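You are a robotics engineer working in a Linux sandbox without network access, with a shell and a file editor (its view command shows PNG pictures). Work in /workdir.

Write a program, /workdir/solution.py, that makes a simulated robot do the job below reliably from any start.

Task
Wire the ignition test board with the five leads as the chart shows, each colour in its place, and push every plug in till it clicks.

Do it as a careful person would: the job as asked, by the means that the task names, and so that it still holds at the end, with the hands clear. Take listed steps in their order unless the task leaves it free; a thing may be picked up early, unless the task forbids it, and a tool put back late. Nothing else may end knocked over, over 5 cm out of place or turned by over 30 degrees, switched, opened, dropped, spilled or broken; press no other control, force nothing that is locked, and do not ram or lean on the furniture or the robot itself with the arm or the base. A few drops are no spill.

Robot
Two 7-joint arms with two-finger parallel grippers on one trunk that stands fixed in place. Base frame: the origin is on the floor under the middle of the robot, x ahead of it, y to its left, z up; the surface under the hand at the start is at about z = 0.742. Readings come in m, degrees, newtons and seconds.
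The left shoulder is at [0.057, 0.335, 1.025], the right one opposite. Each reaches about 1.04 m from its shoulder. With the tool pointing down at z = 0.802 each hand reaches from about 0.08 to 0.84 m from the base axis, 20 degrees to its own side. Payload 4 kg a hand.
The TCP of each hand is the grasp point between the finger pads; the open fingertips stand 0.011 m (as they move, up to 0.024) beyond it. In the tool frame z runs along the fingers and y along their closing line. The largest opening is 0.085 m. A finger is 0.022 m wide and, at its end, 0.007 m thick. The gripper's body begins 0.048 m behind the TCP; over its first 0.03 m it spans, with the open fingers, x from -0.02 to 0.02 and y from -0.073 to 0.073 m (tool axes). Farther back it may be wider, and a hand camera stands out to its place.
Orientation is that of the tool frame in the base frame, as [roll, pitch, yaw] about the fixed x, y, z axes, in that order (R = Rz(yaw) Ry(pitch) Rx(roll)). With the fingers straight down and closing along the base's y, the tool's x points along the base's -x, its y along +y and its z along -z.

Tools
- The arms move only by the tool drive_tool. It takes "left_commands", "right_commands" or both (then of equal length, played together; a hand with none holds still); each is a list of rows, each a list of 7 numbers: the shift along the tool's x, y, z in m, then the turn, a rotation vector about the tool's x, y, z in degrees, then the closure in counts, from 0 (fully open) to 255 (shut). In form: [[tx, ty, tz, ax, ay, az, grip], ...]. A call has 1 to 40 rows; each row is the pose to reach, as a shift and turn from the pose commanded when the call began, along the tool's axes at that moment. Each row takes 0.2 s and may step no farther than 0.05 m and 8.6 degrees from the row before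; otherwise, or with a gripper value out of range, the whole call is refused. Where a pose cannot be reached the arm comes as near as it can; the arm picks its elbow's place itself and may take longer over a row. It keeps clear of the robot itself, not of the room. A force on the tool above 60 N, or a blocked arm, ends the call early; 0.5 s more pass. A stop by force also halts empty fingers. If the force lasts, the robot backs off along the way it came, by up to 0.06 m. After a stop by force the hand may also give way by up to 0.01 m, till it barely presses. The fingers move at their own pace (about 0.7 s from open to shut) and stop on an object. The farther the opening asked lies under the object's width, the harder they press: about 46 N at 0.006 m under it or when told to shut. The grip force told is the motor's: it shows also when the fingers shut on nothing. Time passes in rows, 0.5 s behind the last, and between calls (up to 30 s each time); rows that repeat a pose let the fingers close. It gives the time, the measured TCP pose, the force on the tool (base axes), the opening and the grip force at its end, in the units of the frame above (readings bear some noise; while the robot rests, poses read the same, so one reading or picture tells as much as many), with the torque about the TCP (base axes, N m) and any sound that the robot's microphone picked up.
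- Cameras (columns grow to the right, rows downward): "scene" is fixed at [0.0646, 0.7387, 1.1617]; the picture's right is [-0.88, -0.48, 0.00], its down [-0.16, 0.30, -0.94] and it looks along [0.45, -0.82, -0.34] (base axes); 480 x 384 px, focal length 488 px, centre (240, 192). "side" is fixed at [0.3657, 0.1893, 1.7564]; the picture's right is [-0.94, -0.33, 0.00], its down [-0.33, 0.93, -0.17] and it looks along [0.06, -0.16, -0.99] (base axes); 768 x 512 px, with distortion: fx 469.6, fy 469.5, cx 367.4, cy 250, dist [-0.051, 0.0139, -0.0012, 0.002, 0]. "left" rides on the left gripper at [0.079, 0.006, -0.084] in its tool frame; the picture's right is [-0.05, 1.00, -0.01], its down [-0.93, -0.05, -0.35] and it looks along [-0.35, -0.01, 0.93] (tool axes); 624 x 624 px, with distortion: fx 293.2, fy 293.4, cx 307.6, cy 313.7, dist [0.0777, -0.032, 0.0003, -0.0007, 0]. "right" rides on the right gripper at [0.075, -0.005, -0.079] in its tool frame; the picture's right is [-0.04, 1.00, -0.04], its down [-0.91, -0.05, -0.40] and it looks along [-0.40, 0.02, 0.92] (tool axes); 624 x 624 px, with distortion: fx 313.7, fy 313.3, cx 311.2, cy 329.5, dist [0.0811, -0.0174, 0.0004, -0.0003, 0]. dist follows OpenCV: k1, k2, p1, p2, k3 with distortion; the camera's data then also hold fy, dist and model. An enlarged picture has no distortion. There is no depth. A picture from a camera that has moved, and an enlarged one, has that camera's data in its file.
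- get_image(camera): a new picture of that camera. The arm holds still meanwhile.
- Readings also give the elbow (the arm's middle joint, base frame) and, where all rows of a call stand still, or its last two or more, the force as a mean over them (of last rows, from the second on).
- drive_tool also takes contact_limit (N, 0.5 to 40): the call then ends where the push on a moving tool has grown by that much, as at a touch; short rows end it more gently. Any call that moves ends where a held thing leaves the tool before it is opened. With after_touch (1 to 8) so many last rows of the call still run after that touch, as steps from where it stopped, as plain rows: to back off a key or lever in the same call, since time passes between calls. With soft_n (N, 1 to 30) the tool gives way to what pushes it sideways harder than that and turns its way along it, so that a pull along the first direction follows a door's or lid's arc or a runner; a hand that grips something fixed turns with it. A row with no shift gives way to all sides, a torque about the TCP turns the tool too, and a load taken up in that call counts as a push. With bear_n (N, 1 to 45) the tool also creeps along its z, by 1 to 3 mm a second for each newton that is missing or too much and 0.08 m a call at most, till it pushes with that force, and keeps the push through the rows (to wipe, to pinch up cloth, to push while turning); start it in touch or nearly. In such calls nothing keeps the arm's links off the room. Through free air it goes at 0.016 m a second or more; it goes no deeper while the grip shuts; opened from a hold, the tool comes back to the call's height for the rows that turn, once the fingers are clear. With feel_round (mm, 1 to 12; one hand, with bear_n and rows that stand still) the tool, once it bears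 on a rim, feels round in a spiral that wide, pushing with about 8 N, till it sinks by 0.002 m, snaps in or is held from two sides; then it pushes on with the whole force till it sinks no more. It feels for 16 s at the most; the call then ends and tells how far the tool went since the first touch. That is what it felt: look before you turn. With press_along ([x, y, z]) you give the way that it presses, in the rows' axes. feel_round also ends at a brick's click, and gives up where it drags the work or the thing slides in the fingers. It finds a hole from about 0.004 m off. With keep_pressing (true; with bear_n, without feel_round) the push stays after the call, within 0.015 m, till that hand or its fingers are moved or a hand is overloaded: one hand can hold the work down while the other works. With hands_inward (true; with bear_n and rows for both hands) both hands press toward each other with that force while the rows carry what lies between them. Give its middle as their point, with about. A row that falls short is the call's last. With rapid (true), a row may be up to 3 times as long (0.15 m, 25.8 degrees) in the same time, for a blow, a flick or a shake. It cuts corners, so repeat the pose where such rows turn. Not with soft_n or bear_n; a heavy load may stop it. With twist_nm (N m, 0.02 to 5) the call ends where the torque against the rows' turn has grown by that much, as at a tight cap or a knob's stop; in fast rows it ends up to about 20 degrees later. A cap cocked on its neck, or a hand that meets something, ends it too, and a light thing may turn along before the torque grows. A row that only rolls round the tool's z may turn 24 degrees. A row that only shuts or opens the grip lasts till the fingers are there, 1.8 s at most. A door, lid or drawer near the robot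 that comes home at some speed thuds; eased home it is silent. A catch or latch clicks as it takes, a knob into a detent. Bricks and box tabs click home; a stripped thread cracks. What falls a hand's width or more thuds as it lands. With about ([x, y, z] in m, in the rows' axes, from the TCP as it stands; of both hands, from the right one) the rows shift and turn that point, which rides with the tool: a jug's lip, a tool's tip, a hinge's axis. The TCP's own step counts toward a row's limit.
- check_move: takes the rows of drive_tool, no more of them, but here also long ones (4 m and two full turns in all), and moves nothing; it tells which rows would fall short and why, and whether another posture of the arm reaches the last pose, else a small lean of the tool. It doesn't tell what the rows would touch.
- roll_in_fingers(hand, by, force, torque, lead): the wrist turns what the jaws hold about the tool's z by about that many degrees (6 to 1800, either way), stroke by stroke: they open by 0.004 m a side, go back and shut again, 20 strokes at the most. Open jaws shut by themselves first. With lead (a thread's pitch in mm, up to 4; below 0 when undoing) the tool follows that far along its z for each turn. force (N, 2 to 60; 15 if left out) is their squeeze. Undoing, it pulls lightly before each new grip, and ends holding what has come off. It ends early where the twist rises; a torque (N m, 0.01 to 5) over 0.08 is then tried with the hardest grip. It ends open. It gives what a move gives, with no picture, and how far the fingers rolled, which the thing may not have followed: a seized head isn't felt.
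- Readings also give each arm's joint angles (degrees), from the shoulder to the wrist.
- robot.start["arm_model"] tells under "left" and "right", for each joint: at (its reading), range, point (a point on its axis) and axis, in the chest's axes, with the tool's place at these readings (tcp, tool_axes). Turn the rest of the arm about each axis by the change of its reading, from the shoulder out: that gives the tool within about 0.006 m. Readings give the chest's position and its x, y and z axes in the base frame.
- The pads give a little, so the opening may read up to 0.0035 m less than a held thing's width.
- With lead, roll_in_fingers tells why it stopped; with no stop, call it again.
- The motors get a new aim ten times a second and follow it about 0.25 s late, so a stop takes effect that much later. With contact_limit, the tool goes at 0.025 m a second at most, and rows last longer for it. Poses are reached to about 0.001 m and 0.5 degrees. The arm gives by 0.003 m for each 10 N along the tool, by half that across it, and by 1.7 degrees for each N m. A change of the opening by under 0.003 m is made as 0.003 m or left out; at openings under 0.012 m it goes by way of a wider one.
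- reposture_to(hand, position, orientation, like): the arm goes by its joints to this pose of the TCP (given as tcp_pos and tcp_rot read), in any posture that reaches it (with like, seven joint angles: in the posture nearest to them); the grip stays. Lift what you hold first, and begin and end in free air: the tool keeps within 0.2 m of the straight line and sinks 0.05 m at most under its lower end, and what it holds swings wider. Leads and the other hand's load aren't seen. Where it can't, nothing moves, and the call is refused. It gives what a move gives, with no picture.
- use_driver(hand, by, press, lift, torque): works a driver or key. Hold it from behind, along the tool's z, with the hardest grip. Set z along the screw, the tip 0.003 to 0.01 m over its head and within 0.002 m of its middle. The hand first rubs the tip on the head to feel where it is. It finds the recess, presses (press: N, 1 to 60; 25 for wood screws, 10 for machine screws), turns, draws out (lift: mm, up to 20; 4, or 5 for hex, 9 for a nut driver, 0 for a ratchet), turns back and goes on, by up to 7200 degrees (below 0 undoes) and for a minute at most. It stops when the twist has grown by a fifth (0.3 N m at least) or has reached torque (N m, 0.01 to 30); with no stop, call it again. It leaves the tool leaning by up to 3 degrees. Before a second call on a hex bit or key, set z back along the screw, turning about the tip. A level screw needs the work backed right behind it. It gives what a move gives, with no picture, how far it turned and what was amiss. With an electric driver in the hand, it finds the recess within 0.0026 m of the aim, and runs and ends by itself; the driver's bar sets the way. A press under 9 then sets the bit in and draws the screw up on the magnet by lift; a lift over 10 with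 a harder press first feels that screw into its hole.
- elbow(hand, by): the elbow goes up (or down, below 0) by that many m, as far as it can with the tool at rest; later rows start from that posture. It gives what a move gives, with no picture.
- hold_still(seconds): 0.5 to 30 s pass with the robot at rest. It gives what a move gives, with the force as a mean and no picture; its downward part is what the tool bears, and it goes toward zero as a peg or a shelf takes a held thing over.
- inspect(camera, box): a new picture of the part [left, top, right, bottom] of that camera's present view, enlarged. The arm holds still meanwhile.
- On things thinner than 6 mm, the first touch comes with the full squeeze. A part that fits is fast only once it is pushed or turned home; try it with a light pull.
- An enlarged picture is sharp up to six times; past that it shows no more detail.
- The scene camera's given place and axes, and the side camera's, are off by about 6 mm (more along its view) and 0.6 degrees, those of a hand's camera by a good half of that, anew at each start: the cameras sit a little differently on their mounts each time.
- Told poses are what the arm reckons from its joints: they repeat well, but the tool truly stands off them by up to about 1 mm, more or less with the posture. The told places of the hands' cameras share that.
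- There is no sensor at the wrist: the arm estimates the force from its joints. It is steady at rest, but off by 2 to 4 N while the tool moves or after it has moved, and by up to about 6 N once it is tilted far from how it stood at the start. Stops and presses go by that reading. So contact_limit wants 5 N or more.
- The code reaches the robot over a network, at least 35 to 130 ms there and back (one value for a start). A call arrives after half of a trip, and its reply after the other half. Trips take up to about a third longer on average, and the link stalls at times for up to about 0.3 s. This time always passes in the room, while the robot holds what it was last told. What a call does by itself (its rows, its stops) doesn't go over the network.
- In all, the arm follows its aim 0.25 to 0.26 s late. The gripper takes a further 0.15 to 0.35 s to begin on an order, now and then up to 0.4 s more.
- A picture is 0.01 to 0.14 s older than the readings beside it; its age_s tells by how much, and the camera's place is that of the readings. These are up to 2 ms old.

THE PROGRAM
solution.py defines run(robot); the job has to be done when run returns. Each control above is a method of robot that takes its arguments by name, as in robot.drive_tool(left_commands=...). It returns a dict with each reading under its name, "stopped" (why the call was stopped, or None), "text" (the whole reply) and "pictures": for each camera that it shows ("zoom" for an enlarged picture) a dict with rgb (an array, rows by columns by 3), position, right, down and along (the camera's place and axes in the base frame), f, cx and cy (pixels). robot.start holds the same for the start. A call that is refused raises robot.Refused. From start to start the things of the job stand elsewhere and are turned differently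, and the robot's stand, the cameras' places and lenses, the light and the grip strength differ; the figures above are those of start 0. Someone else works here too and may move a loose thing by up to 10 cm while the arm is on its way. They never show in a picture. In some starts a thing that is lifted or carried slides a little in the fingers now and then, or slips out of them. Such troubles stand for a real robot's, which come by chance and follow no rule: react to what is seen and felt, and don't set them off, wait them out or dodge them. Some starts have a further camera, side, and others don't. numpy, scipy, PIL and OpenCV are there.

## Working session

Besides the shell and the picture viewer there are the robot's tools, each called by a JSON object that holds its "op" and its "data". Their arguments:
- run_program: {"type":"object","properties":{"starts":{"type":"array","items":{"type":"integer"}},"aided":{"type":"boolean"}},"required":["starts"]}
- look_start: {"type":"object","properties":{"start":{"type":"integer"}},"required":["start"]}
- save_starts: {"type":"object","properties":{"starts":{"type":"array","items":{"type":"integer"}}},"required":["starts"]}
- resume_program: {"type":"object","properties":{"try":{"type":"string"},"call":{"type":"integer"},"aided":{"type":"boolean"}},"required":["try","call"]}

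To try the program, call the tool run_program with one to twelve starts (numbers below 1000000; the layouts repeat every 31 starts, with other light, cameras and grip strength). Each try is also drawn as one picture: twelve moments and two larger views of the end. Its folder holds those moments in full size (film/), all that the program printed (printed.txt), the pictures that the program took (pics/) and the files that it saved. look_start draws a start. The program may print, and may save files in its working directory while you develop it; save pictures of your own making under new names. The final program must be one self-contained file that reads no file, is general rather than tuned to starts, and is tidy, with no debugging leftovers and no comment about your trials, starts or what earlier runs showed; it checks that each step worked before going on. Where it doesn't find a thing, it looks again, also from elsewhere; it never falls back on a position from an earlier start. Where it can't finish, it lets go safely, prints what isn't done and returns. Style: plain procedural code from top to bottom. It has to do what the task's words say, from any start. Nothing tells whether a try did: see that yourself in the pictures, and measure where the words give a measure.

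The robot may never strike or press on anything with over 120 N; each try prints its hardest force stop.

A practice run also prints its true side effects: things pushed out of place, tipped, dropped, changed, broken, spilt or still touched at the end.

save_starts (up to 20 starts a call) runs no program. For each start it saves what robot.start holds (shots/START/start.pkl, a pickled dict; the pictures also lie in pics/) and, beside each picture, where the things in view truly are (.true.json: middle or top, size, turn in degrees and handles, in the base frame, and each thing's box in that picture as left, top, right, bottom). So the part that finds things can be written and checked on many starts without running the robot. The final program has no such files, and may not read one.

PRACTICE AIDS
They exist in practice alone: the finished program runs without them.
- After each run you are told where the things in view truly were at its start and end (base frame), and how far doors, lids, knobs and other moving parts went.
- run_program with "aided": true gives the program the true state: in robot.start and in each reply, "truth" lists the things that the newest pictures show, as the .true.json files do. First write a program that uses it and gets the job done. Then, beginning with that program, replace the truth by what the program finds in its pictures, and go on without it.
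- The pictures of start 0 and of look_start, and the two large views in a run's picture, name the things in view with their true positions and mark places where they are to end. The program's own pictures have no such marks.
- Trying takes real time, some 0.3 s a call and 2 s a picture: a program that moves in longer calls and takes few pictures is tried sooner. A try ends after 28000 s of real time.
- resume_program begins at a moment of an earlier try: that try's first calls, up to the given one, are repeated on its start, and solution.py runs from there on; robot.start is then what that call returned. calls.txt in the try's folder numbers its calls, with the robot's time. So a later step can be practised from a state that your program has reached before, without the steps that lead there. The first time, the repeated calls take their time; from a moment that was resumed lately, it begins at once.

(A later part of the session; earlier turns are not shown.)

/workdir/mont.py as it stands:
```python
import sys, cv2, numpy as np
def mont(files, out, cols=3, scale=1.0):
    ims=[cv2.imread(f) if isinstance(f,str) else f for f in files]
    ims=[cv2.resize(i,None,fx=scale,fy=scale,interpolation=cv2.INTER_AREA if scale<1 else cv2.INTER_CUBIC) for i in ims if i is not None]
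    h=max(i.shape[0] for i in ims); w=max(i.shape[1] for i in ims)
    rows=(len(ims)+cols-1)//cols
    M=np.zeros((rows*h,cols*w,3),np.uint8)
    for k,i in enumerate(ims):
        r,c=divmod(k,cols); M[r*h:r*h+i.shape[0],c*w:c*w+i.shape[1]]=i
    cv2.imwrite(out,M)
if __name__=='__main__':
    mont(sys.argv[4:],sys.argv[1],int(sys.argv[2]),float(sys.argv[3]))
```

```bash
cd /workdir && cat src/50_grip.py
```

```text
# ---------------------------------------------------------------- gripping

def hand_at(pose, opening=0.026):
    """Points on the outside of a hand in this pose."""
    boxes = [((-0.011, 0.011), opening / 2 + 0.015, (-0.02, 0.024)),
             ((-0.018, 0.018), opening / 2 + 0.035, (-0.04, -0.02)), ((-0.020, 0.020), 0.068, (-0.09, -0.05)),
             ((-0.039, 0.039), 0.04, (-0.25, -0.10)), ((-0.056, -0.03), 0.018, (-0.125, -0.083)),
             ((0.06, 0.105), 0.028, (-0.12, -0.075)), ((0.04, 0.088), 0.048, (-0.17, -0.143))]
    grid = np.mgrid[0:1:3j, -1:1:5j, 0:1:4j].reshape(3, -1).T
    points = [grid * [xs[1] - xs[0], half, zs[1] - zs[0]] + [xs[0], 0, zs[0]] for xs, half, zs in boxes]
    return pose[0] + np.vstack(points) @ pose[1].T


def board_clearance(job, points, boxes=BOARD_BOXES):
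    points, boxes = to_board(job["board"], points)[:, None], boxes * job["board"][4]
    return np.maximum(boxes[:, 0] - points, points - boxes[:, 1]).max(2).min()


def can_turn_to(job, hand, point, yaw):
    inward = -SIDES[hand] * yaw_of(point - job["shoulder"][hand])
    return -172 < SIDES[hand] * yaw < 140 - 0.7 * inward


def clash(beads, tip, axes, opening, margin):
    """How much lead lies in the way of fingers that come down to tip and close."""
    x, y, z = ((beads[:, :3] - tip) @ axes).T
    radius = beads[:, 3]
    outer = opening / 2 + np.where(z - radius < -0.006, 2 * PAD_THICK, PAD_THICK)
    depth = np.min([PAD_HALF + margin - np.abs(x), outer + margin - np.abs(y), 0.0003 - z], axis=0) + radius
    beside = np.abs(y) > opening / 2 + PAD_THICK
    return (np.clip(depth / 0.0015, 0, 1) * np.where(beside & (radius < 0.003), 0.05, 1)).sum()


def beads_around(job, plug, beads):
    """The beads near a plug that are neither it nor the beginning of its cord."""
    size = job["board"][4]
    along, left, up = in_plug(plug["pose"] * [1, 1, 1, 1, 1, 0], beads[:, :3]).T
    behind = np.maximum(-along - (BODY_HALF + TAIL_LENGTH) * size, 0)
    own = ((beads[:, 4] == plug["colour"]) & (along < BODY_HALF * size + 0.003) & (behind < 0.015)
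           & (np.abs(left) < BODY_RADIUS * size + 0.0008) & (np.abs(up) < 0.025))
    return beads[~own & (np.hypot(along, left) < 0.06)]


def insertion_pose(job, socket, tilt):
    """About where the hand is when it has pushed a plug home."""
    axes = tool_axes(job["board"][3], tilt)
    return socket_points(job["board"])[socket] - 0.012 * heading(job["board"][3]) - FINGERTIP * axes[:, 2], axes


def can_push(job, hand, socket, tilt):
    """Whether this hand reaches a socket and leaves the other hand room to hold the board."""
    return (SOCKETS[socket] * SIDES[hand] > -0.125
            and stretch(job, hand, insertion_pose(job, socket, tilt)) < WRIST_REACH - 0.022)


def push_effort(job, hand, socket):
    return 3 * stretch(job, hand, insertion_pose(job, socket, 9)) - 4 * SOCKETS[socket] * SIDES[hand]


def pusher_for(job, socket):
    return min(SIDES, key=lambda hand: (not can_push(job, hand, socket, 24), push_effort(job, hand, socket)))


def plan_grip(job, hand, plug, beads, socket=None, margin=0.0012):
    """The best grip on a plug's body, fit for that socket if one is given."""
    table, size = job["board"][2], job["board"][4]
    middle, (yaw, pitch, roll) = plug["pose"][:3], plug["pose"][3:]
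    if not can_turn_to(job, hand, middle, yaw):
        return None
    beads = beads_around(job, plug, beads)
    width = 2 * size * (BODY_ROUND + (BODY_RADIUS - BODY_ROUND) * np.abs(heading(roll)).sum())
    best = None
    for lean, lean_cost in ((9, 0), (6, 0.4), (16, 0.6), (24, 1.5)):
        tilt = float(np.clip(lean + pitch, -20, 35))
        axes = tool_axes(yaw, tilt)
        if socket is not None and not (5 < tilt - pitch < 30 and can_push(job, hand, socket, tilt - pitch)):
            continue
        corner = PAD_HALF * abs(np.sin(np.radians(tilt)))
        for back, back_cost in ((0.003, 0), (0.007, 0.6), (0.011, 1.6)):
            centre = middle + (BODY_HALF * size - PAD_HALF - back) * heading(yaw, pitch)
            pose = centre - (FINGERTIP - 0.004) * axes[:, 2], axes
            if stretch(job, hand, pose) > WRIST_REACH - 0.012 or board_clearance(job, hand_at(pose)) < 0.002:
                continue
            deepest = min(centre[2] - table - corner - 0.0008, 0.006)
            for depth in {deepest, min(deepest, 0.003), min(deepest, centre[2] - table - corner - 0.0042 * size)}:
                if depth < -0.0003:
                    continue
                for gap, shift in ((0.006, 0), (0.004, 0), (0.002, 0), (0.004, 0.0022), (0.004, -0.0022)):
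                    tip = centre - depth * UP + shift * axes[:, 1]
                    blocked = clash(beads, tip, axes, width + 2 * gap, margin)
                    cost = (lean_cost + back_cost + 0.7 * blocked + 150 * (0.006 - gap + abs(shift))
                            + 500 * max(0.0028 - depth, 0) - 20 * depth - 30 * abs(shift))
                    if best is None or cost < best["cost"]:
                        best = {"cost": cost, "blocked": blocked, "tip": tip, "axes": axes, "shift": shift,
                                "opening": width + 2 * gap, "depth": depth, "tilt": tilt, "yaw": yaw}
    return best


def plan_cord_grip(job, hand, plug, from_far_end):
    """The best grip on a plug's cord, close to the plug (or to the cord's far end)."""
    table, beads = job["board"][2], job["scene"]["beads"]
    cord, run = trace_cord(beads, plug)
    if from_far_end:
        cord, run = cord[::-1], 0.04 + run[-1] - run[::-1]
    best = None
    for ahead in run[(run > 0.027) & (run < min(0.19, run[-1] - 0.008))]:
        piece = cord[np.abs(run - ahead) < 0.012]
        middle = piece.mean(0)
        others = beads[np.linalg.norm(beads[:, :2] - middle[:2], axis=1) < 0.04]
        apart = cKDTree(cord[np.abs(run - ahead) < 0.025, :2]).query(others[:, :2])[0]
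        others = others[(others[:, 4] != plug["colour"]) | (apart > 0.0045)]
        effort = (25 * ahead + 4 * np.linalg.norm(middle - job["shoulder"][hand])
                  + 8 * setbacks(job, dict(plug, pose=middle), "cord"))
        for turn, height in itertools.product((0, 180), {-0.0004, max(piece[:, 2].min() - table - 0.007, -0.0004)}):
            yaw = wrap(yaw_of(piece[0] - piece[-1]) + turn)
            axes = tool_axes(yaw, 0)
            low = np.r_[middle[:2], table + height]
            pose = low + FINGERTIP * UP, axes
            if (not can_turn_to(job, hand, low, yaw) or stretch(job, hand, pose) > WRIST_REACH - 0.012
                    or board_clearance(job, hand_at(pose)) < 0.004):
                continue
            for opening, shift in ((0.017, 0), (0.013, 0), (0.013, 0.003), (0.013, -0.003)):
                tip = low + shift * axes[:, 1]
                blocked = clash(others, tip, axes, opening, 0.001) + 9 * (shift != 0 and ahead < 0.037)
                cost = effort + 0.7 * blocked + turn / 180 + 80 * (0.017 - opening + abs(shift) + height)
                if best is None or cost < best["cost"]:
                    best = {"cost": cost, "blocked": blocked, "tip": tip, "axes": axes, "opening": opening,
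                            "ahead": ahead, "turn": turn, "hand": hand}
    return best


def feel_table(job, hand):
    """Touch a free spot of the table, to know the height of the fingertips."""
    spot = free_spot(job, from_board(job["board"], [-0.13, 0.12 * SIDES[hand], 0]), [hand])
    axes = tool_axes(job["board"][3], 0)
    job["grip"][hand] = closure(0.014)
    rest(job, OTHER[hand])
    if not travel(job, hand, (spot + (FINGERTIP + 0.008) * UP, axes)):
        return
    if not drive(job, hand, [(spot + (FINGERTIP - 0.006) * UP, axes)], 0.0007, contact_limit=5):
        offset = pose_of(job, hand)[0][2] - spot[2] - FINGERTIP
        log('touch', hand, spot, offset, force_of(job, hand))  #DEV
        if abs(offset) < 0.003:
            job["tip_offset"][hand] = offset
    move(job, hand, [(spot + (FINGERTIP + 0.05) * UP, axes)])


def rate_spots(job, wish, hands, ignored):
    """Points of the table before the board, and how crowded, far from the wished one or out of reach each is."""
    grid = table_grid(job["board"], (-0.28, -0.34), (-0.04, 0.40), 0.002)
    seen = np.array([labels_at(view, grid + 0.002 * UP) for view in job["scene"]["views"]])
    seen[seen == ignored] = TABLE
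    bare = cv2.morphologyEx((seen == TABLE).any(0).astype(np.uint8), cv2.MORPH_CLOSE, disc(3)) > (seen >= 0).any(0)
    room = ndimage.distance_transform_edt(np.pad(bare, 1))[21:-21, 21:-21].ravel() * 0.002
    spots = grid[20:-20, 20:-20].reshape(-1, 3)
    cost = np.linalg.norm(spots - wish, axis=1) - np.interp(room, [0, 0.025, 0.04], [0, 0.25, 0.32])
    for hand in hands:
        cost += 20 * np.maximum(np.linalg.norm((spots - job["shoulder"][hand])[:, :2], axis=1) - 0.68, 0)
    return spots, cost


def free_spot(job, wish, hands, other_end=None, ignored=TABLE):
    """A roomy point of the table, near the wished one and in reach of the hands and the lead."""
    spots, cost = rate_spots(job, wish, hands, ignored)
    if other_end is not None:
        cost += 10 * np.maximum(np.linalg.norm(spots - other_end, axis=1) - 0.25, 0)
    return spots[cost.argmin()]


def hover(job, hand, grip):
    """Bring the open fingers over a grip."""
    job["grip"][hand] = closure(grip["opening"])
    return travel(job, hand, (grip["tip"] - (FINGERTIP + 0.05) * grip["axes"][:, 2], grip["axes"]))


def close_on(job, hand, grip):
    """Come down along the fingers and shut them: the width held, or None if the way was barred."""
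    axes = grip["axes"]
    point = grip["tip"] - FINGERTIP * axes[:, 2] + job["tip_offset"][hand] * UP
    if drive(job, hand, [(point - 0.014 * axes[:, 2], axes)], 0.005, contact_limit=7):
        trim(job, hand, point - 0.014 * axes[:, 2], np.zeros(3), 0.0008)
        aim = job["aim"][hand][0] + 0.014 * axes[:, 2]
        if drive(job, hand, [(aim, axes)], 0.002, contact_limit=6):
            trim(job, hand, point, np.zeros(3), 0.0008)
    short = (point - pose_of(job, hand)[0]) @ axes[:, 2]
    log('down', (pose_of(job, hand)[0] - point) @ axes * 1000, force_of(job, hand))  #DEV
    return set_opening(job, hand, 0) if short < 0.0025 else None


def let_go(job, hand, opening=0.022):
    """Open the fingers a little and draw them back along their length."""
    set_opening(job, hand, max(opening, job["reading"][hand + "_width"] + 0.004))
    point, axes = job["aim"][hand]
    drive(job, hand, [within_reach(job, hand, (point - 0.06 * axes[:, 2], axes))], 0.015)


def held_roll(job, hand):
    """How a plug's body is rolled between the fingers: held by two faces, by two edges, or (None) not held."""
    radius = job["reading"][hand + "_width"] / job["board"][4] / 2
    if abs(radius - BODY_RADIUS) < 0.0008:
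        return 0
    return 45 if abs(radius - np.sqrt(2) * BODY_RADIUS) < 0.0005 else None


def holds_body(job, hand):
    return held_roll(job, hand) is not None


def fit_held(job, view, held, slide=0.0, turn=0.0, with_pin=True):
    """Fit the plug in the fingers, beginning from where it was, slid and turned so much."""
    tcp, axes = view["tool"]
    middle, rolled = held["middle"] + [slide, 0, 0], [0, 0, held_roll(job, view["hand"]) or 0]
    turned = axes @ Rotation.from_euler("y", turn, degrees=True).as_matrix() @ held["axes"]
    angles = Rotation.from_matrix(turned).as_euler("ZYX", degrees=True) * [1, -1, 1] + rolled

    def doubts(pose):
        return np.r_[((pose[:3] - tcp) @ axes - middle) / [0.002, 0.001, 0.001],
                     turn_between(turned, frame(*pose[3:] - rolled)) / [0.3, 4, 0.3]]

    plug = {"colour": held["colour"], "pose": np.r_[tcp + axes @ middle, angles]}
    plug = fit_plug(job, [view], plug, doubts, (0.003, 0.0015, 0.001, 0.0005), with_pin)
    pin = from_plug(plug["pose"], [(BODY_HALF + PIN_LENGTH) * job["board"][4], 0, 0])
    return {"colour": held["colour"], "middle": (plug["pose"][:3] - tcp) @ axes, "pin": (pin - tcp) @ axes,
            "axes": axes.T @ frame(*plug["pose"][3:] - rolled), "support": plug["support"]}


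def held_plug(job, hand, held):
    """Measure how the plug sits in the fingers: its middle, pin's end and axes in the tool frame."""
    if not holds_body(job, hand):
        return None
    tcp, axes = pose_of(job, hand)
    view = label_colours(job, look_at(job, hand, tcp + axes @ held["middle"], 0.032))
    best = {"support": 0.0}
    for slide, turn in ((0, 0), (0.004, 0), (-0.004, 0), (0, 14), (0, -14), (0.008, 0), (0, 28), (0, -28)):
        best = max(fit_held(job, view, held, slide, turn), best, key=lambda fit: fit["support"])
        if best["support"] > 0.7:
            break
    log('held', best['middle'] * 1000, 'lean', lean_of(best), 'was', held['middle'] * 1000, lean_of(held), 'support', best['support'])  #DEV
    return best if best["support"] > 0.5 else None


def lean_of(held):
    """The hand's tilt that makes the held plug level."""
    return np.degrees(np.arctan2(held["axes"][2, 0], -held["axes"][0, 0]))


def laying_tilt(held):
    return np.clip(lean_of(held), -10, 25)


def pick_up(job, hand, plug, grip):
    """Grip a plug's body and lift it: how it sits in the fingers, or None with the hand empty."""
    if not hover(job, hand, grip):
        return None
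    view = label_colours(job, look_at(job, hand, plug["pose"][:3], 0.045))
    seen = fit_plug(job, [view], plug, lambda pose: (pose - plug["pose"]) / [0.001, 0.001, 0.0001, 2, 0.3, 0.3])
    shift = (seen["pose"][:3] - plug["pose"][:3]) @ grip["axes"]
    log('again', shift * 1000, seen['pose'][3] - plug['pose'][3], seen['support'])  #DEV
    if seen["support"] < 0.3 or np.linalg.norm(shift) > 0.004:
        return None
    width = close_on(job, hand, dict(grip, tip=grip["tip"] + shift[1] * grip["axes"][:, 1]))
    log('width', width)  #DEV
    if width is None or not holds_body(job, hand):
        let_go(job, hand, grip["opening"])
        return None
    tcp, axes = pose_of(job, hand)
    middle = (plug["pose"][:3] + job["tip_offset"][hand] * UP - tcp) @ axes * [1, 0, 1]
    held = {"colour": plug["colour"], "middle": middle, "axes": axes.T @ frame(grip["yaw"], plug["pose"][4])}
    held["pin"] = middle + (BODY_HALF + PIN_LENGTH) * job["board"][4] * held["axes"][:, 0]

    # A pin that lies under a cord is first drawn straight back.
    along, left, up = in_plug(plug["pose"] * [1, 1, 1, 1, 1, 0], job["scene"]["beads"][:, :3]).T
    covered = ((along > 0.016) & (along < 0.032) & (np.abs(left) < 0.005) & (up > 0)).sum() > 2
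    point = job["aim"][hand][0]
    if covered:
        point = point - 0.022 * heading(grip["yaw"])
        drive(job, hand, [(point, grip["axes"])], 0.003, contact_limit=8)
    drive(job, hand, [(point - 0.025 * grip["axes"][:, 2], grip["axes"])], 0.005, contact_limit=10)
    return held


def carry(job, hand, goal, other_end, slack=0.28, lowest=0.07):
    """Take a lead's end to a pose, high enough for its cord to clear the others. False if it pulls."""
    board = job["board"]
    begin, begin_axes = job["aim"][hand]
    for top in (min(0.03 + 1.3 * np.linalg.norm((goal[0] - begin)[:2]), 0.22), 0):
        way = []
        for part in np.linspace(0, 1, 6):
            local = to_board(board, begin + part * (goal[0] - begin))
            local[0] = min(local[0], -0.10)
            apart = 0.2 if other_end is None else np.linalg.norm((from_board(board, local) - other_end)[:2])
            local[2] = FINGERTIP + max(min(np.sqrt(max(slack ** 2 - apart ** 2, 0)), top), lowest)
            way.append(within_reach(job, hand, (from_board(board, local), axes_between(begin_axes, goal[1], part))))
        if can_follow(job, hand, way + [goal]):
            break
    return move(job, hand, way + [goal], 0.02, contact_limit=8)


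def hanging_pose(job, hand, foot, height, trail):
    """The pose from which a lead, trailing the fingers so far, hangs down on a point of the table."""
    yaw = np.clip(yaw_of(foot - job["shoulder"][hand]), -50, 50)
    axes = tool_axes(yaw, 45)
    return foot + trail * heading(yaw) + height * UP - FINGERTIP * axes[:, 2], axes


def lift_out(job, hand, height, trail):
    """Draw the held lead up, out from under the others, till it hangs free. False if it catches."""
    point, axes = job["aim"][hand]
    into, left, _ = to_board(job["board"], point)
    top = hanging_pose(job, hand, from_board(job["board"], [np.clip(into, -0.15, -0.09), left, 0]), height, trail)
    low = point + 0.1 * UP
    way = [within_reach(job, hand, (low + part * (top[0] - low), axes_between(axes, top[1], part)))
           for part in np.linspace(0, 1, 5)]
    return move(job, hand, way, 0.02, contact_limit=9)


def lay_out(job, hand, colour, goal, socket, ahead=0.0, turn=0):
    """Lift a loose lead clear and come down to a pose so that its far plug ends ready for a socket.

    That plug lands first, on a free spot; the cord is then drawn away from the board and laid in a bow.
    """
    board = job["board"]
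    length, trail = HANGING_LENGTH * board[4] - ahead, -0.06 if turn else 0.045
    if not lift_out(job, hand, length + 0.055, trail):
        return False
    end = to_board(board, goal[0] + FINGERTIP * goal[1][:, 2])
    wish = from_board(board, [-0.10, SOCKETS[socket] * board[4], 0])
    spots, cost = rate_spots(job, wish, {hand, pusher_for(job, socket)}, colour)
    into, left, _ = to_board(board, spots).T
    apart = np.abs(left - end[1])
    cost += 20 * (np.abs(into - np.clip(into, -0.17, -0.085)) + np.abs(apart - np.clip(apart, 0.08, 0.24)))
    into, left = into[cost.argmin()], left[cost.argmin()]
    log('layout', into, left, cost.min())  #DEV
    top = within_reach(job, hand, hanging_pose(job, hand, from_board(board, [into + 0.03, left, 0]), length + 0.055, trail))
    depth = max((length - into - abs(left - end[1])) / 2, 0.12)
    corners = np.array([to_board(board, top[0] + FINGERTIP * top[1][:, 2])[:2], [-depth, left], [-depth, end[1]], end[:2]])
    run = np.r_[0, np.cumsum(np.linalg.norm(np.diff(corners, axis=0), axis=1))]
    way = []
    for corner, part in zip(corners, run / run[-1]):
        axes = axes_between(top[1], goal[1], min(1.5 * part, 1))
        tip = from_board(board, [*corner, length + part * (end[2] - length)])
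        way.append(within_reach(job, hand, (tip - FINGERTIP * axes[:, 2], axes)))
    return move(job, hand, [top] * 4 + way + [goal], 0.02, contact_limit=9)


def lay_down(job, hand, wish, hands, other_end, ahead=0.0, turn=0, tilt=0.0):
    """Lay a plug on a free spot, pointing to the board, and let go. It is held ahead of the fingers so far."""
    board = job["board"]
    spot = free_spot(job, wish, hands, other_end)

    def awkwardness(yaw):
        fingers = spot - ahead * heading(yaw)
        apart = 0 if other_end is None else np.linalg.norm(fingers - other_end)
        return (abs(yaw - board[3]) / 60 + 60 * max(-0.24 - to_board(board, fingers)[0], 0)
                + 60 * max(apart + ahead - 0.31, 0) + 9 * (not can_turn_to(job, hand, fingers, wrap(yaw + turn))))

    yaw = min(board[3] + np.arange(-75, 76, 15), key=awkwardness)
    axes = tool_axes(wrap(yaw + turn), tilt)
    above = within_reach(job, hand, (spot - 0.4 * ahead * heading(yaw) + (FINGERTIP + 0.04 + ahead) * UP, axes))
    down = spot - ahead * heading(yaw) + (FINGERTIP + 0.006) * UP
    log('lay', to_board(board, spot), yaw)  #DEV
    if not carry(job, hand, above, other_end, 0.28 - ahead, 0.04 + ahead):
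        point, axes = job["aim"][hand]
        into, left, _ = to_board(board, point)
        down = from_board(board, [np.clip(into, -0.28, -0.09), left, FINGERTIP + 0.008])
    drive(job, hand, [within_reach(job, hand, (down, axes))], 0.008, contact_limit=7)
    let_go(job, hand)


def spread_out(job, hand, colour, socket, ahead=0.0, turn=0, tilt=0.0):
    """Lay a whole lead anew, on top of the others, and let go."""
    wish = from_board(job["board"], [-0.12, SOCKETS[socket] + 0.12 * SIDES[hand], 0])
    spot = free_spot(job, wish, [hand], None, colour) - min(ahead, 0.06) * heading(job["board"][3])
    axes = tool_axes(job["board"][3], tilt)
    if lay_out(job, hand, colour, (spot + (FINGERTIP + 0.04) * UP, axes), socket, ahead, turn):
        drive(job, hand, [(spot + (FINGERTIP + 0.006) * UP, axes)], 0.008, contact_limit=7)
        let_go(job, hand)
    else:
        lay_down(job, hand, job["aim"][hand][0], [hand], None, ahead, turn, tilt)


def choose_cord_grip(job, plug, from_far_end):
    """A grip on a plug's cord that is still the best once its place has been seen from near."""
    seen_at = [] if from_far_end else [plug["pose"][:3] - 0.015 * heading(plug["pose"][3])]
    while True:
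        grips = [plan_cord_grip(job, hand, plug, from_far_end) for hand in SIDES]
        grip = min(filter(None, grips), default=None, key=lambda grip: grip["cost"])
        if grip is None or len(seen_at) > 3 or any(np.linalg.norm(grip["tip"] - at) < 0.045 for at in seen_at):
            return grip
        close_look(job, grip["hand"], grip["tip"])
        seen_at.append(grip["tip"])


def draw_clear(job, plug, socket, other_end, from_far_end=False):
    """Lift a lead by its cord, near a plug, and lay it so that a plug can be gripped."""
    grip = choose_cord_grip(job, plug, from_far_end)
    log('cord grip', grip and {a: b for a, b in grip.items() if a != 'axes'})  #DEV
    if grip is None:
        return
    hand = grip["hand"]
    note_setback(job, dict(plug, pose=grip["tip"]), "cord")
    rest(job, OTHER[hand])
    if not hover(job, hand, grip):
        return
    width = close_on(job, hand, grip)
    log('cord width', width)  #DEV
    if width is None or not 0.0008 < width < 0.0145:
        let_go(job, hand, grip["opening"])
    elif other_end is None:
        spread_out(job, hand, plug["colour"], socket, grip["ahead"], grip["turn"])
    else:
        lay_down(job, hand, grip["tip"], {hand, pusher_for(job, socket)}, other_end, grip["ahead"], grip["turn"])
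```

```bash
cd /workdir && cat src/60_insert.py src/90_main.py
```

```text
# ---------------------------------------------------------------- plugging in

def pin_pose(job, held, socket, offset):
    """The hand's pose with the plug square to the board and its pin's end offset from a socket."""
    board = job["board"]
    axes = tool_axes(board[3], lean_of(held))
    return socket_points(board)[socket] + frame(board[3]) @ offset - axes @ held["pin"], axes


def sits_well(job, held):
    """Whether the plug can go home as it is held, before the fingers meet the board."""
    corner = np.array([-PAD_HALF, 0, FINGERTIP])
    free = (held["pin"] - corner) @ held["axes"][:, 0] - PIN_LENGTH * job["board"][4]
    return 2 < lean_of(held) < 33 and free > 0 and held["middle"][2] < FINGERTIP + 0.002


def look_at_held(job, hand, held):
    tcp, axes = pose_of(job, hand)
    return look_at(job, hand, tcp + axes @ (held["middle"] + held["pin"]) / 2, 0.039)


def locate_socket(job, hand, held, socket):
    """Bring the pin before a socket, placing the board by what this hand sees. Gives the last picture."""
    camera_side = job["camera"][hand]["mount"][0][1] + job["correction"][hand][0]
    board = np.r_[job["board"][:2], job["table"], job["board"][3:]]
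    sightings = []
    for offset, near in (([-0.04, 0.02, 0.11], False), ([-0.035, 0.38 * camera_side, 0.01], True),
                         ([-0.012, 0.3 * camera_side, 0], True)):
        caution = {"contact_limit": 6} if near and not sightings else {}
        move(job, hand, [pin_pose(job, held, socket, offset)], 0.015, **caution)
        view = look_at_held(job, hand, held) if near else look_at(job, hand, socket_points(board)[socket], 0.11)
        sightings += [seen for seen in match_holes(view, job["board"], 0.004 if sightings else 0.008)
                      if seen[2] not in job["seated"]]
        if sightings:
            job["board"] = fit_board(board, sightings, np.array([0.005, 0.005, 0.0008, 0.5, 0]))
        elif near:
            return None
    log('socket', [int(k) for _, _, k in sightings], (job['board'] - board) * [1000, 1000, 1000, 1, 0], np.abs(hole_errors(job['board'], sightings)).max())  #DEV
    return view if any(seen[2] == socket for seen in sightings) else None


def holding_poses(job, hand, socket):
    """Poses in which this hand's shut fingers stand on a plain top of the board, behind a socket first."""
    board = job["board"]
    pusher = cKDTree(hand_at(insertion_pose(job, socket, 4)))
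    stances = []
    for tilt, turn in itertools.product((14, 22, 30, 38, 46), (45, 65, 85, 30)):
        axes = tool_axes(board[3] - turn * SIDES[hand], tilt)
        tcp = PAD_HALF * np.sin(np.radians(tilt)) * UP - FINGERTIP * axes[:, 2]
        stances.append((tcp, axes, hand_at((tcp, axes), 0)))
    lefts = np.arange(*BOARD_BOXES[CASE, :, 1] + [0.015, -0.015], 0.007)
    offered = []
    for left in sorted(lefts, key=lambda left: abs(left - SOCKETS[socket] - 0.045 * SIDES[hand])):
        if any(abs(left - other) < 0.03 for other in offered) or len(offered) > 5:
            continue
        for into, (tcp, axes, outside) in itertools.product((0.097, 0.108, 0.07, 0.04, 0.033, 0.027), stances):
            low, high = BOARD_BOXES[UNIT, :, :2] + [[0.045, 0.012], [-0.008, -0.012]]
            floor = UNIT if np.minimum([into, left] - low, high - [into, left]).min() > 0 else CASE
            spot = from_board(board, board[4] * np.array([into, left, BOARD_BOXES[floor, 1, 2]]))
            if (stretch(job, hand, (spot + tcp + 0.03 * UP, axes)) < WRIST_REACH - 0.025
                    and (into < 0.05 or to_board(job["board_at_chart"], spot)[0] < CHART_FOOT)
                    and board_clearance(job, spot + outside, np.delete(BOARD_BOXES, [CASE, floor], 0)) > 0.005
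                    and pusher.query(spot + outside - 0.008 * heading(board[3]))[0].min() > 0.015):
                offered.append(left)
                yield spot + tcp, axes
                break


def touch_board(job, hand, socket):
    """Set this hand's shut fingers on the board, beside a socket. True if they felt its top."""
    job["grip"][hand] = 255
    for point, axes in holding_poses(job, hand, socket):
        if travel(job, hand, (point + 0.03 * UP, axes)):
            stopped = not drive(job, hand, [(point - 0.008 * UP, axes)], 0.003, contact_limit=6)
            log('touched', stopped, (pose_of(job, hand)[0] - point) * 1000)  #DEV
            if pose_of(job, hand)[0][2] < point[2] + 0.005:
                return stopped
    return False


def hold_board(job, hand):
    """The hand that touches the board keeps pressing it down and toward the robot."""
    for rows in (6, 4, 2):
        way = -heading(job["board"][3], HOLD_SLOPE) @ job["aim"][hand][1]
        if drive(job, hand, [job["aim"][hand]] * rows, bear_n=45, keep_pressing=True, press_along=way.tolist()):
            break
    log('holding', force_of(job, hand) @ frame(job['board'][3]))  #DEV


def release_board(job, hand):
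    """Take back the pressing, by as much as the arm has given way, and lift the fingers off."""
    point, axes = job["aim"][hand]
    point = point + min(np.linalg.norm(force_of(job, hand)) / 1000, 0.038) * heading(job["board"][3], HOLD_SLOPE)
    drive(job, hand, [(point, axes), (point + 0.028 * UP, axes)], 0.008)
    job["aim"][hand] = pose_of(job, hand)


def pin_depth(job, hand, pin, socket):
    tcp, axes = pose_of(job, hand)
    return (tcp + axes @ pin - socket_points(job["board"])[socket]) @ heading(job["board"][3])


def clicked(job):
    return "snap" in job["heard"] or "click" in job["heard"]


def ease_off(job, hand, force):
    """Lessen the push on the plug to about this force."""
    inward = heading(job["board"][3])
    point, axes = job["aim"][hand]
    excess = (point - pose_of(job, hand)[0]) @ inward - force / ARM_STIFFNESS
    if excess > 0.001:
        drive(job, hand, [(point - excess * inward, axes)], 0.004)


def feel_for_hole(job, hand, pin, idle):
    """Feel round on the socket's rim till the pin sinks in, then set the plug square and free of strain."""
    ease_off(job, hand, 4)
    square = job["aim"][hand][1]
    drive(job, hand, [job["aim"][hand]] * 6, bear_n=9, feel_round=4,
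          press_along=(heading(job["board"][3]) @ square).tolist())
    tcp, axes = pose_of(job, hand)
    job["aim"][hand] = tcp + (idle - force_of(job, hand)) / ARM_STIFFNESS, axes
    drive(job, hand, [(tcp + (axes - square) @ pin, square)])


def push(job, hand, pin, socket, idle):
    """Push on stroke by stroke, rocking a tight plug a little, till it clicks or goes no farther."""
    inward, across, _ = frame(job["board"][3]).T
    for _ in range(16):
        force, depth, home = (idle - force_of(job, hand)) @ inward, pin_depth(job, hand, pin, socket), clicked(job)
        log('push %.1f' % (depth * 1000), np.round((force_of(job, hand) - idle) @ frame(job['board'][3]), 1))  #DEV
        if force > (18 if home else 46 if depth > PAST_RIM else 24) or depth > PIN_LENGTH + 0.003:
            return
        point, axes = job["aim"][hand]
        stroke = []
        for pitch in (0, 1.5, 3, 1.5, 0, -1.5, 0.25) if force > 19 else (0.25,):
            turned = Rotation.from_rotvec(-pitch * across, degrees=True).as_matrix() @ axes
            stroke.append((point + (axes - turned) @ pin + 0.0027 * inward + 0.0003 * UP, turned))
        if not drive(job, hand, stroke, 0.0015) or home:
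            return


def push_home(job, hand, pin, socket, helped):
    """Push the pin into the socket before it; if helped, the other hand holds the board. True if it clicked."""
    helper, inward = OTHER[hand], heading(job["board"][3])
    job["heard"] = ""
    outside = pin_depth(job, hand, pin, socket) < 0
    idle = force_of(job, hand)
    if outside:
        trim(job, hand, socket_points(job["board"])[socket] - 0.003 * inward, pin, 0.0005)
        idle = force_of(job, hand)
        point, axes = job["aim"][hand]
        drive(job, hand, [(point + 0.011 * inward, axes)], 0.0015, contact_limit=10)
    log('entered', pin_depth(job, hand, pin, socket), force_of(job, hand) - idle)  #DEV
    if helped:
        hold_board(job, helper)
    for least in (0.0025, PAST_RIM):
        if outside and pin_depth(job, hand, pin, socket) < least:
            feel_for_hole(job, hand, pin, idle)
            log('felt', pin_depth(job, hand, pin, socket))  #DEV
        push(job, hand, pin, socket, idle)
        if clicked(job) or pin_depth(job, hand, pin, socket) > PAST_RIM:
            break
    if helped:
        ease_off(job, hand, 7)
        release_board(job, helper)
    ease_off(job, hand, 1)
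    rest(job, helper)
    job["board_in_doubt"] |= pin_depth(job, hand, pin, socket) > PIN_LENGTH + 0.003
    return clicked(job)


def shows_socket(job, view, socket):
    return any(seen[2] == socket for seen in match_holes(view, job["board"], 0.002))


def has_slid(job, hand, view, held):
    """Whether the plug sits otherwise in the fingers than it did."""
    seen = fit_held(job, label_colours(job, view), held, with_pin=False)
    tcp, axes = view["tool"]
    pins = tcp + [held["pin"], seen["pin"]] @ axes.T
    slid = np.linalg.norm(np.diff(project(view, pins), axis=0)) / pixels_per_metre(view, pins[0])
    log('slid', slid, seen['support'], lean_of(seen))  #DEV
    return slid > 0.0012 or not holds_body(job, hand)


def plug_in(job, hand, held, socket, other_end):
    """Take the held plug to a socket and push it in, or else lay it down. The hand ends empty."""
    standoff = [-0.085, 0, 0.035]
    goal = pin_pose(job, held, socket, standoff)
    far_socket = sum(job["chart"][COLOURS[held["colour"]]]) - socket
    arrived = (other_end is None and lay_out(job, hand, held["colour"], goal, far_socket)
               or carry(job, hand, goal, other_end))
    for _ in range(3):
        seen = arrived and not job["board_in_doubt"] and held_plug(job, hand, held)
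        if not seen or not sits_well(job, seen):
            break
        held = seen
        before = locate_socket(job, hand, held, socket)
        if before is None:
            job["board_in_doubt"] = True
            break
        helped = touch_board(job, OTHER[hand], socket)
        view = look_at_held(job, hand, held)
        job["board_in_doubt"] = shows_socket(job, before, socket) and not shows_socket(job, view, socket)
        log('helped', helped, shows_socket(job, before, socket), shows_socket(job, view, socket))  #DEV
        if not job["board_in_doubt"] and not has_slid(job, hand, view, held):
            move(job, hand, [pin_pose(job, held, socket, [-0.003, 0, 0])])
            home = push_home(job, hand, held["pin"], socket, helped)
            look_at(job, hand, socket_points(job["board"])[socket], 0.03)  #DEV
            point, axes = job["aim"][hand]
            way_out = [(point - 0.025 * heading(job["board"][3]), axes)]
            if (home or pin_depth(job, hand, held["pin"], socket) > PAST_RIM
                    or not drive(job, hand, way_out, 0.003, contact_limit=8)):
                let_go(job, hand)
                job["seated"][socket] = held["colour"]
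                if home:
                    job["home"].add(socket)
                return
        rest(job, OTHER[hand])
        arrived = move(job, hand, [pin_pose(job, held, socket, standoff)], 0.015)
    if job["reading"][hand + "_width"] > 0.001:
        lay_down(job, hand, pin_pose(job, held, socket, standoff)[0], [hand], other_end, tilt=laying_tilt(held))
    else:
        let_go(job, hand)


def press_in(job, socket, middle):
    """Push again on a plug that stands out of its socket, holding its body or, in turn, its tail."""
    board, hand = job["board"], pusher_for(job, socket)
    inward = heading(board[3])
    job["presses"][socket] += 1
    back = 0.004 if job["presses"][socket] % 2 else BODY_HALF * board[4] + PAD_HALF + 0.002
    rest(job, OTHER[hand])
    for tilt in (5, 14, 24):
        grip = {"tip": middle - back * inward - 0.007 * UP, "axes": tool_axes(board[3], tilt), "opening": 0.025}
        if hover(job, hand, grip):
            if (close_on(job, hand, grip) or 0) > 0.003:
                tcp, axes = pose_of(job, hand)
                pin = (middle + (BODY_HALF + PIN_LENGTH) * board[4] * inward - tcp) @ axes
                if push_home(job, hand, pin, socket, touch_board(job, OTHER[hand], socket)):
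                    job["home"].add(socket)
            let_go(job, hand)
            return


def seated_plug(job, hand, socket):
    """The middle of the plug in a socket as this hand's camera sees it, or None."""
    board = job["board"]
    inward = heading(board[3])
    middle = socket_points(board)[socket] - BODY_HALF * board[4] * inward
    view = label_colours(job, look_at(job, hand, middle, 0.04))

    def doubts(pose):
        return np.r_[(pose[:3] - middle) @ frame(board[3]) / [0.01, 0.003, 0.0003],
                     (pose[3:] - [board[3], 0, 20]) / [2, 1, 40]]

    guesses = [{"colour": job["seated"][socket], "pose": np.r_[middle + depth * inward, board[3], 0, roll]}
               for depth in (0, -0.006, 0.006) for roll in (0, 45)]
    best = max((fit_plug(job, [view], guess, doubts, with_pin=False) for guess in guesses),
               key=lambda fit: fit["support"])
    log('seat', socket, (best['pose'][:3] - middle) @ frame(board[3]) * 1000, best['pose'][3:], best['support'])  #DEV
    return best["pose"][:3] if best["support"] > 0.3 else None


def check_seats(job):
    """Look at each plug in the board, and press on those that stand out of the row."""
    board = job["board"]
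    middles = {}
    for hand, side in SIDES.items():
        rest(job, OTHER[hand])
        job["grip"][hand] = 0
        pose = from_board(board, [-0.06, 0.02 + 0.135 * side, 0.18]), tool_axes(board[3], 8)
        travel(job, hand, within_reach(job, hand, pose))
        for socket in job["seated"]:
            if (SOCKETS[socket] - 0.02) * side > 0:
                middles[socket] = seated_plug(job, hand, socket)
    gaps = {socket: -to_board(board, middle)[0] - BODY_HALF * board[4]
            for socket, middle in middles.items() if middle is not None}
    job["seated"] = {socket: job["seated"][socket] for socket in gaps}

    def misses(line):
        return np.r_[[gaps[socket] - np.polyval(line, SOCKETS[socket]) for socket in job["home"] & set(gaps)],
                     line / [20, 4]] / 0.001

    row = least_squares(misses, [0, 0], loss="soft_l1").x
    job["home"] = {socket for socket, gap in gaps.items()
                   if gap - np.polyval(row, SOCKETS[socket]) < (0.0035 if socket in job["home"] else 0.002)
                   and (socket in job["home"] or job["presses"][socket])}
    for socket in unlatched(job):
        press_in(job, socket, middles[socket])


def unlatched(job):
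    """The sockets whose plugs are in, but still want pressing."""
    return [socket for socket in job["seated"] if socket not in job["home"] and job["presses"][socket] < 4]


# ---------------------------------------------------------------- the job

def begin(robot):
    start = robot.start
    job = {"robot": robot, "reading": start, "heard": "", "aim": {}, "camera": {}, "shoulder": {},
           "grip": {hand: 0 for hand in SIDES}, "correction": {hand: np.zeros(6) for hand in SIDES},
           "tip_offset": {hand: 0.0 for hand in SIDES}, "wood": np.array([120.0, 100.0, 70.0]),
           "seated": {}, "home": set(), "presses": [0] * len(SOCKETS), "setbacks": [], "board_in_doubt": False}
    for hand in SIDES:
        tcp, axes = job["aim"][hand] = pose_of(job, hand)
        view = job["camera"][hand] = look(job, hand)
        view["mount"] = (view["told"][0] - tcp) @ axes, view["told"][1] @ axes
        job["shoulder"][hand] = np.add(start["chest position"], start["arm_model"][hand]["point"][1])
    _DBG['job'] = job  #DEV
    return job


def prepare(job):
    """Calibrate the cameras, find the board and read its chart. Gives what went wrong, if anything."""
    for hand in SIDES:
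        reset_posture(job, hand)
    for hand in SIDES:
        for yaw in (30, -30, 0):
            if calibrate(job, hand):
                break
            travel(job, hand, (rest_pose(hand)[0], tool_axes(yaw, -15)))
    if not find_board(job):
        return "the board's sockets were not found"
    job["chart"] = read_chart(job)
    if job["chart"] is None:
        return "the chart could not be read"
    overview(job)
    for hand in SIDES:
        feel_table(job, hand)
    return None


def free_sockets(job, colour):
    return [socket for socket in job["chart"][COLOURS[colour]] if socket not in job["seated"]]


def note_setback(job, plug, kind):
    kind != 'cord' and log('setback', kind)  #DEV
    job["setbacks"].append((plug["colour"], plug["pose"][:2], kind))


def setbacks(job, plug, kind):
    """How often this has gone wrong with a plug where it now lies."""
    return sum(colour == plug["colour"] and what == kind and np.linalg.norm(place - plug["pose"][:2]) < 0.009
               for colour, place, what in job["setbacks"])


def loose_plugs(job, colour):
    plugs = [plug for plug in job["scene"]["plugs"] if plug["colour"] == colour
             and not is_seated(job, plug) and setbacks(job, plug, "unseen") < 2]
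    plugs.sort(key=lambda plug: 0.4 * setbacks(job, plug, "unseen") - plug["score"])
    return plugs[:len(free_sockets(job, colour))]


def seated_end(job, colour):
    """The plug of this lead that is in the board already, or None."""
    board = job["board"]
    middles = socket_points(board) - BODY_HALF * board[4] * heading(board[3])
    return next(({"colour": colour, "pose": np.r_[middles[socket], board[3], 0, 0]}
                 for socket, seated in job["seated"].items() if seated == colour), None)


def best_move(job, colour):
    """The easiest way to take a plug of this lead to one of its sockets: (cost, plug, socket, hand)."""
    moves = []
    for plug in loose_plugs(job, colour):
        for socket in free_sockets(job, colour):
            for hand in SIDES:
                grip = plan_grip(job, hand, plug, job["scene"]["beads"], socket, 0)
                cost = 0 if grip else 9
                grip = grip or plan_grip(job, hand, plug, job["scene"]["beads"], None, 0)
                cost += min(grip["cost"], 4 + grip["cost"] / 30) if grip else 9
                cost += 4 * setbacks(job, plug, "blocked") + 2 * setbacks(job, plug, "missed")
                cost += 12 * np.linalg.norm(plug["pose"][:3] - socket_points(job["board"])[socket])
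                cost += 3 * np.linalg.norm(plug["pose"][:3] - job["shoulder"][hand])
                cost += push_effort(job, hand, socket)
                moves.append((cost, plug, socket, hand))
    return min(moves, key=lambda move: move[0], default=(40, None, None, None))


def hindrance(job, colour):
    """How much this lead, once plugged in, would be in the way: a wide bow leaves room inside it."""
    board = job["board"]
    ends = SOCKETS[job["chart"][COLOURS[colour]]] * board[4]
    cost = -15 * np.ptp(ends)
    for other in set(range(len(COLOURS))) - {colour}:
        places = [to_board(board, plug["pose"][:3]) for plug in loose_plugs(job, other)]
        cost += 0.7 * sum(into > -0.2 and np.abs(ends - left).min() < 0.035 for into, left, _ in places) ** 2
    return cost


def work_on(job, colour):
    """One go at a lead: seat a plug of it, or make one easier to grip."""
    _, plug, socket, hand = best_move(job, colour)
    seated = seated_end(job, colour)
    other_end = seated["pose"][:3] if seated else None
    if plug is None:
        if seated:
            draw_clear(job, seated, free_sockets(job, colour)[0], other_end, from_far_end=True)
        return
    log('TAKE', COLOURS[colour], to_board(job['board'], plug['pose'][:3]), plug['pose'][3], socket, hand)  #DEV
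    seen = measure_plug(job, hand, plug)
    log('truth', [(t['centre'], t['yaw'] + 90, t['tilt']) for t in truth() if t['name'] == COLOURS[colour] + ' plug'])  #DEV
    if seen is None:
        note_setback(job, plug, "unseen")
        return
    pin = from_plug(seen["pose"], [BODY_HALF + PIN_LENGTH / 2, 0, 0])
    for own in free_sockets(job, colour):
        if np.linalg.norm(pin - socket_points(job["board"])[own]) < 0.012:
            job["seated"][own] = colour
            return
    for target in (socket, None):
        grip = plan_grip(job, hand, seen, job["scene"]["beads"], target)
        log('grip', target, grip and {a: round(float(b), 4) for a, b in grip.items() if a not in ('axes', 'tip')})  #DEV
        if grip and grip["blocked"] < 3 + 8 * max(setbacks(job, plug, "blocked") - 1, 0) \
                and setbacks(job, plug, "missed") % 3 < 2:
            held = pick_up(job, hand, seen, grip)
            if held is None:
                note_setback(job, plug, "missed")
            elif target is not None:
                plug_in(job, hand, held, socket, other_end)
            elif seated:
                lay_down(job, hand, seen["pose"][:3], {hand, pusher_for(job, socket)}, other_end, tilt=laying_tilt(held))
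            else:
                spread_out(job, hand, colour, socket, tilt=laying_tilt(held))
            return
    note_setback(job, plug, "missed" if setbacks(job, plug, "missed") % 3 == 2 else "blocked")
    if best_move(job, colour)[1] is plug or setbacks(job, plug, "blocked") != 1:
        draw_clear(job, seen, socket, other_end)


def wire(job):
    """Work on the leads, one after the other, till all plugs are seen to be home."""
    goes = np.zeros(len(COLOURS))
    shifts = [(0, 0), (0, 0), (-0.04, 0.07), (0.04, -0.07)]
    fruitless = most = 0
    for _ in range(60):
        if job["board_in_doubt"]:
            find_board(job)
        if unlatched(job) or len(job["seated"]) == 2 * len(COLOURS):
            check_seats(job)
        if unlatched(job):
            continue
        unfinished = [colour for colour in range(len(COLOURS)) if free_sockets(job, colour)]
        if not unfinished or fruitless > 15:
            return
        overview(job, shifts[fruitless % len(shifts)])
        log('scene', ' '.join('%s%.2f' % (COLOURS[p['colour']][0], p['score']) for p in job['scene']['plugs'] if not is_seated(job, p)))  #DEV
        colour = min(unfinished, key=lambda colour: best_move(job, colour)[0] / 2 + hindrance(job, colour)
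                     + 20 * len(free_sockets(job, colour)) + goes[colour] ** 2)
        work_on(job, colour)
        job["board"][2] = job["table"]
        fruitless, goes[colour] = (0, 0) if len(job["seated"]) > most else (fruitless + 1, goes[colour] + 1)
        most = max(len(job["seated"]), most)


def run(robot):
    job = begin(robot)
    trouble = prepare(job)
    if trouble is None:
        wire(job)
    for hand in sorted(SIDES, key=lambda hand: job["aim"][hand][0][2]):
        job["grip"][hand] = 0
        rest(job, hand)
    if trouble:
        print(f"Not done: no lead is plugged in, because {trouble}.")
        return
    for colour, sockets in job["chart"].items():
        for socket in set(sockets) - job["home"]:
            print(f"Not done: the {colour} lead is not home in socket {socket + 1} from the left.")
    print(f"{len(job['home'])} of {2 * len(COLOURS)} plugs are home.")
```

```bash
cd /workdir && cat v/mp.py dev/ed.py dev/wrap.py; cat dev/rp.py
```

```text
import sys,re,time; sys.path.insert(0,'dev')
from rp import *
for a in sys.argv[1:]:
    d,n,c=a.split(':'); n=int(n); R=Run(d); job=R.job(n); c=S.COLOURS.index(c)
    ov=max(k for k in overviews(R) if k<n); views=[S.label_colours(job,R.view(job,k)) for k in (ov,ov+1)]
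    low, high = (-0.42, -0.44), (0.0, 0.50)
    job['scene']={'views':views,'plugs':S.spot_plugs(job,views,range(5),low,high),'beads':S.lead_beads(job,views,low,high,0.0015)}
    job['setbacks']=[]
    p=S.loose_plugs(job,c)[0]
    vs=[S.label_colours(job,R.view(job,k)) for k in [k for k in R.files if k<=n][-3:]]
    spot=S.to_board(job['board'],p['pose'][:3])[:2]
    for o in S.spot_plugs(job,vs,[c],spot-0.06,spot+0.06)[:3]:
        t=time.time(); f=S.fit_lying_plug(job,vs,o); print(o['pose'],f['pose'],f['support'],time.time()-t)
    print([(t['centre'],t['yaw']+90,t['tilt']) for t in R.truth(n) if t['name']==S.COLOURS[c]+' plug'])
    t=time.time(); print([S.plan_cord_grip(job,h,f,False) for h in ['right']],time.time()-t)
def sub(f,a,b,n=1):
    f='/workdir/src/'+f; s=open(f).read(); assert a in s,(f,a); open(f,'w').write(s.replace(a,b,n))
def cut(f,a,b,new):
    f='/workdir/src/'+f; s=open(f).read(); i=s.index(a); j=s.index(b,i) if b else len(s); open(f,'w').write(s[:i]+new+s[j:])


import pickle, time, types, traceback
_LOG = []
_CALLS = []
_DBG = {}
def log(*a):
    with np.printoptions(precision=4, suppress=True, linewidth=200):
        _LOG.append('[%d] ' % len(_CALLS) + ' '.join('%.4f' % x if isinstance(x, (float, np.floating)) else str(x) for x in a))
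def truth():
    for c in reversed(_CALLS):
        if isinstance(c[2], dict) and c[2].get('pictures') and c[2].get('truth'): return c[2]['truth']
    return []
def _strip(r):
    return {k: ({c: {a: b for a, b in p.items() if a != 'rgb'} for c, p in v.items()} if k == 'pictures' else v) for k, v in r.items()}
_run = run
def run(robot):
    def wrapped(name):
        def call(**kw):
            try:
                r = getattr(robot, name)(**kw)
            except robot.Refused as e:
                _CALLS.append((name, kw, 'refused ' + str(e))); log('REFUSED', name, str(e)[:200]); raise
            snap = pickle.dumps({k: v for k, v in _DBG.get('job', {}).items() if k not in ('robot', 'reading', 'camera', 'scene', 'pads')})
            _CALLS.append((name, kw, _strip(r), snap))
            if r.get('stopped'): log('stop', r['stopped'][:110])
            if r.get('heard'): log('heard', r['heard'])
            if name == 'check_move' and 'fall short' in r['text']: log(r['text'][:200])
            return r
        return call
    proxy = types.SimpleNamespace(start=robot.start, Refused=robot.Refused, **{n: wrapped(n) for n in ('drive_tool', 'get_image', 'inspect', 'check_move', 'reposture_to', 'hold_still', 'elbow')})
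    t0 = time.process_time()
    try:
        _run(proxy)
    except Exception:
        log(traceback.format_exc()); raise
    finally:
        log('cpu', time.process_time() - t0)
        if not _DBG.get('replay'):
            open('log.txt', 'w').write('\n'.join(_LOG) + '\n')
            pickle.dump((_strip(robot.start), _CALLS), open('calls.pkl', 'wb'))
import pickle,glob,os,sys,types,cv2,numpy as np
sys.path.insert(0,'/workdir'); sys.path.insert(0,'/workdir/dev')
import sol as S
from mont import mont
np.set_printoptions(precision=4,suppress=True,linewidth=200)
class Refused(Exception): pass
class Run:
    def __init__(s,d):
        s.d=d if d.startswith('runs') else 'runs/'+d
        s.start,s.C=pickle.load(open(s.d+'/calls.pkl','rb'))
        f=[x for x in sorted(glob.glob(s.d+'/pics/*.png'),key=lambda x:int(os.path.basename(x).split('_')[0])) if not os.path.basename(x).startswith('000')]
        pc=[i+1 for i,c in enumerate(s.C) if isinstance(c[2],dict) and c[2].get('pictures')]
        s.files=dict(zip(pc,f[len(f)-len(pc):])); s.i=0; s.Refused=Refused
    def reply(s,n):
        r=s.C[n-1][2]
        if isinstance(r,str): raise Refused(r)
        r=dict(r)
        if n in s.files: r['pictures']={k:dict(p,rgb=cv2.imread(s.files[n])[:,:,::-1].copy()) for k,p in r['pictures'].items()}
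        return r
    def __getattr__(s,name):
        def call(**kw):
            s.i+=1; assert s.C[s.i-1][0]==name,(s.i,name,s.C[s.i-1][0]); return s.reply(s.i)
        return call
    def reading(s,n):
        for k in range(n,0,-1):
            r=s.C[k-1][2]
            if isinstance(r,dict) and 'left_tcp_pos' in r: return r
        return s.start
    def job(s,n):
        """job state as recorded at call n"""
        s.i=0; job=S.begin(s)
        for k in range(n,0,-1):
            if len(s.C[k-1])>3: job.update(pickle.loads(s.C[k-1][3])); break
        job['reading']=s.reading(n); s.i=n
        return job
    def view(s,job,n):
        job['reading']=s.reading(n)
        return S.as_view(job,s.C[n-1][1]['camera'],list(s.reply(n)['pictures'].values())[0])
    def truth(s,n): return s.C[n-1][2].get('truth',[])
def show(view,gamma=0.7,k=1):
    im=(255*(view['rgb'][:,:,::-1]/255.)**gamma).astype(np.uint8).copy()
    return im if k==1 else cv2.resize(im,None,fx=k,fy=k,interpolation=cv2.INTER_CUBIC)
def dots(im,px,col=(255,0,255),r=1,k=1):
    for p in np.reshape(px,(-1,2)):
        if abs(p).max()<5000: cv2.circle(im,(int(round((p[0]+.5)*k-.5)),int(round((p[1]+.5)*k-.5))),r,col,-1 if r<3 else 1)
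    return im
def text(im,t):
    cv2.putText(im,str(t),(5,28),0,0.9,(0,0,0),4); cv2.putText(im,str(t),(5,28),0,0.9,(255,255,255),2); return im
def plug_over(im,job,view,pose,col=(255,0,255)):
    pts,_,_=S.outline(view,pose,S.plug_parts(job['board'][4])); return dots(im,S.project(view,S.from_plug(pose,pts)),col)
def plane(view,o,a,b,ra,rb,res,grid=0.005):
    A,B=np.meshgrid(np.arange(ra[0],ra[1],res),np.arange(rb[0],rb[1],res))
    uv=S.project(view,np.array(o)+A[...,None]*np.array(a)+B[...,None]*np.array(b)).astype(np.float32)
    im=cv2.remap(show(view),uv[...,0],uv[...,1],cv2.INTER_CUBIC)
    if grid:
        ov=im.copy()
        for k in range(int(np.ceil(ra[0]/grid)),int(ra[1]/grid)+1):
            x=int(round((k*grid-ra[0])/res)); cv2.line(ov,(x,0),(x,im.shape[0]),(0,0,255) if k==0 else (0,255,255),1); cv2.putText(im,str(round(k*grid*1000)),(x-8,12),0,.4,(255,0,0),1)
        for k in range(int(np.ceil(rb[0]/grid)),int(rb[1]/grid)+1):
            y=int(round((k*grid-rb[0])/res)); cv2.line(ov,(0,y),(im.shape[1],y),(0,0,255) if k==0 else (0,255,255),1); cv2.putText(im,str(round(k*grid*1000)),(0,y+4),0,.4,(255,0,0),1)
        im=cv2.addWeighted(im,.7,ov,.3,0)
    return im
def top(view,board,res=0.0011,z=0.006):
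    return plane(view,S.from_board(board,[0,0,z]),-S.heading(board[3]+90),-S.heading(board[3]),(-0.42,0.36),(-0.03,0.36),res,0)
def tops(R,job,n,res=0.0011):
    a,b=[top(R.view(job,k),job['board'],res) for k in (n,n+1)]
    w=a.shape[1]//2; a[:,w:]=b[:,w:]; return text(a,n)
def overviews(R): return [n for n in R.files if n>2 and R.C[n-1][0]=='get_image' and n<len(R.C) and R.C[n][0]=='get_image']
```

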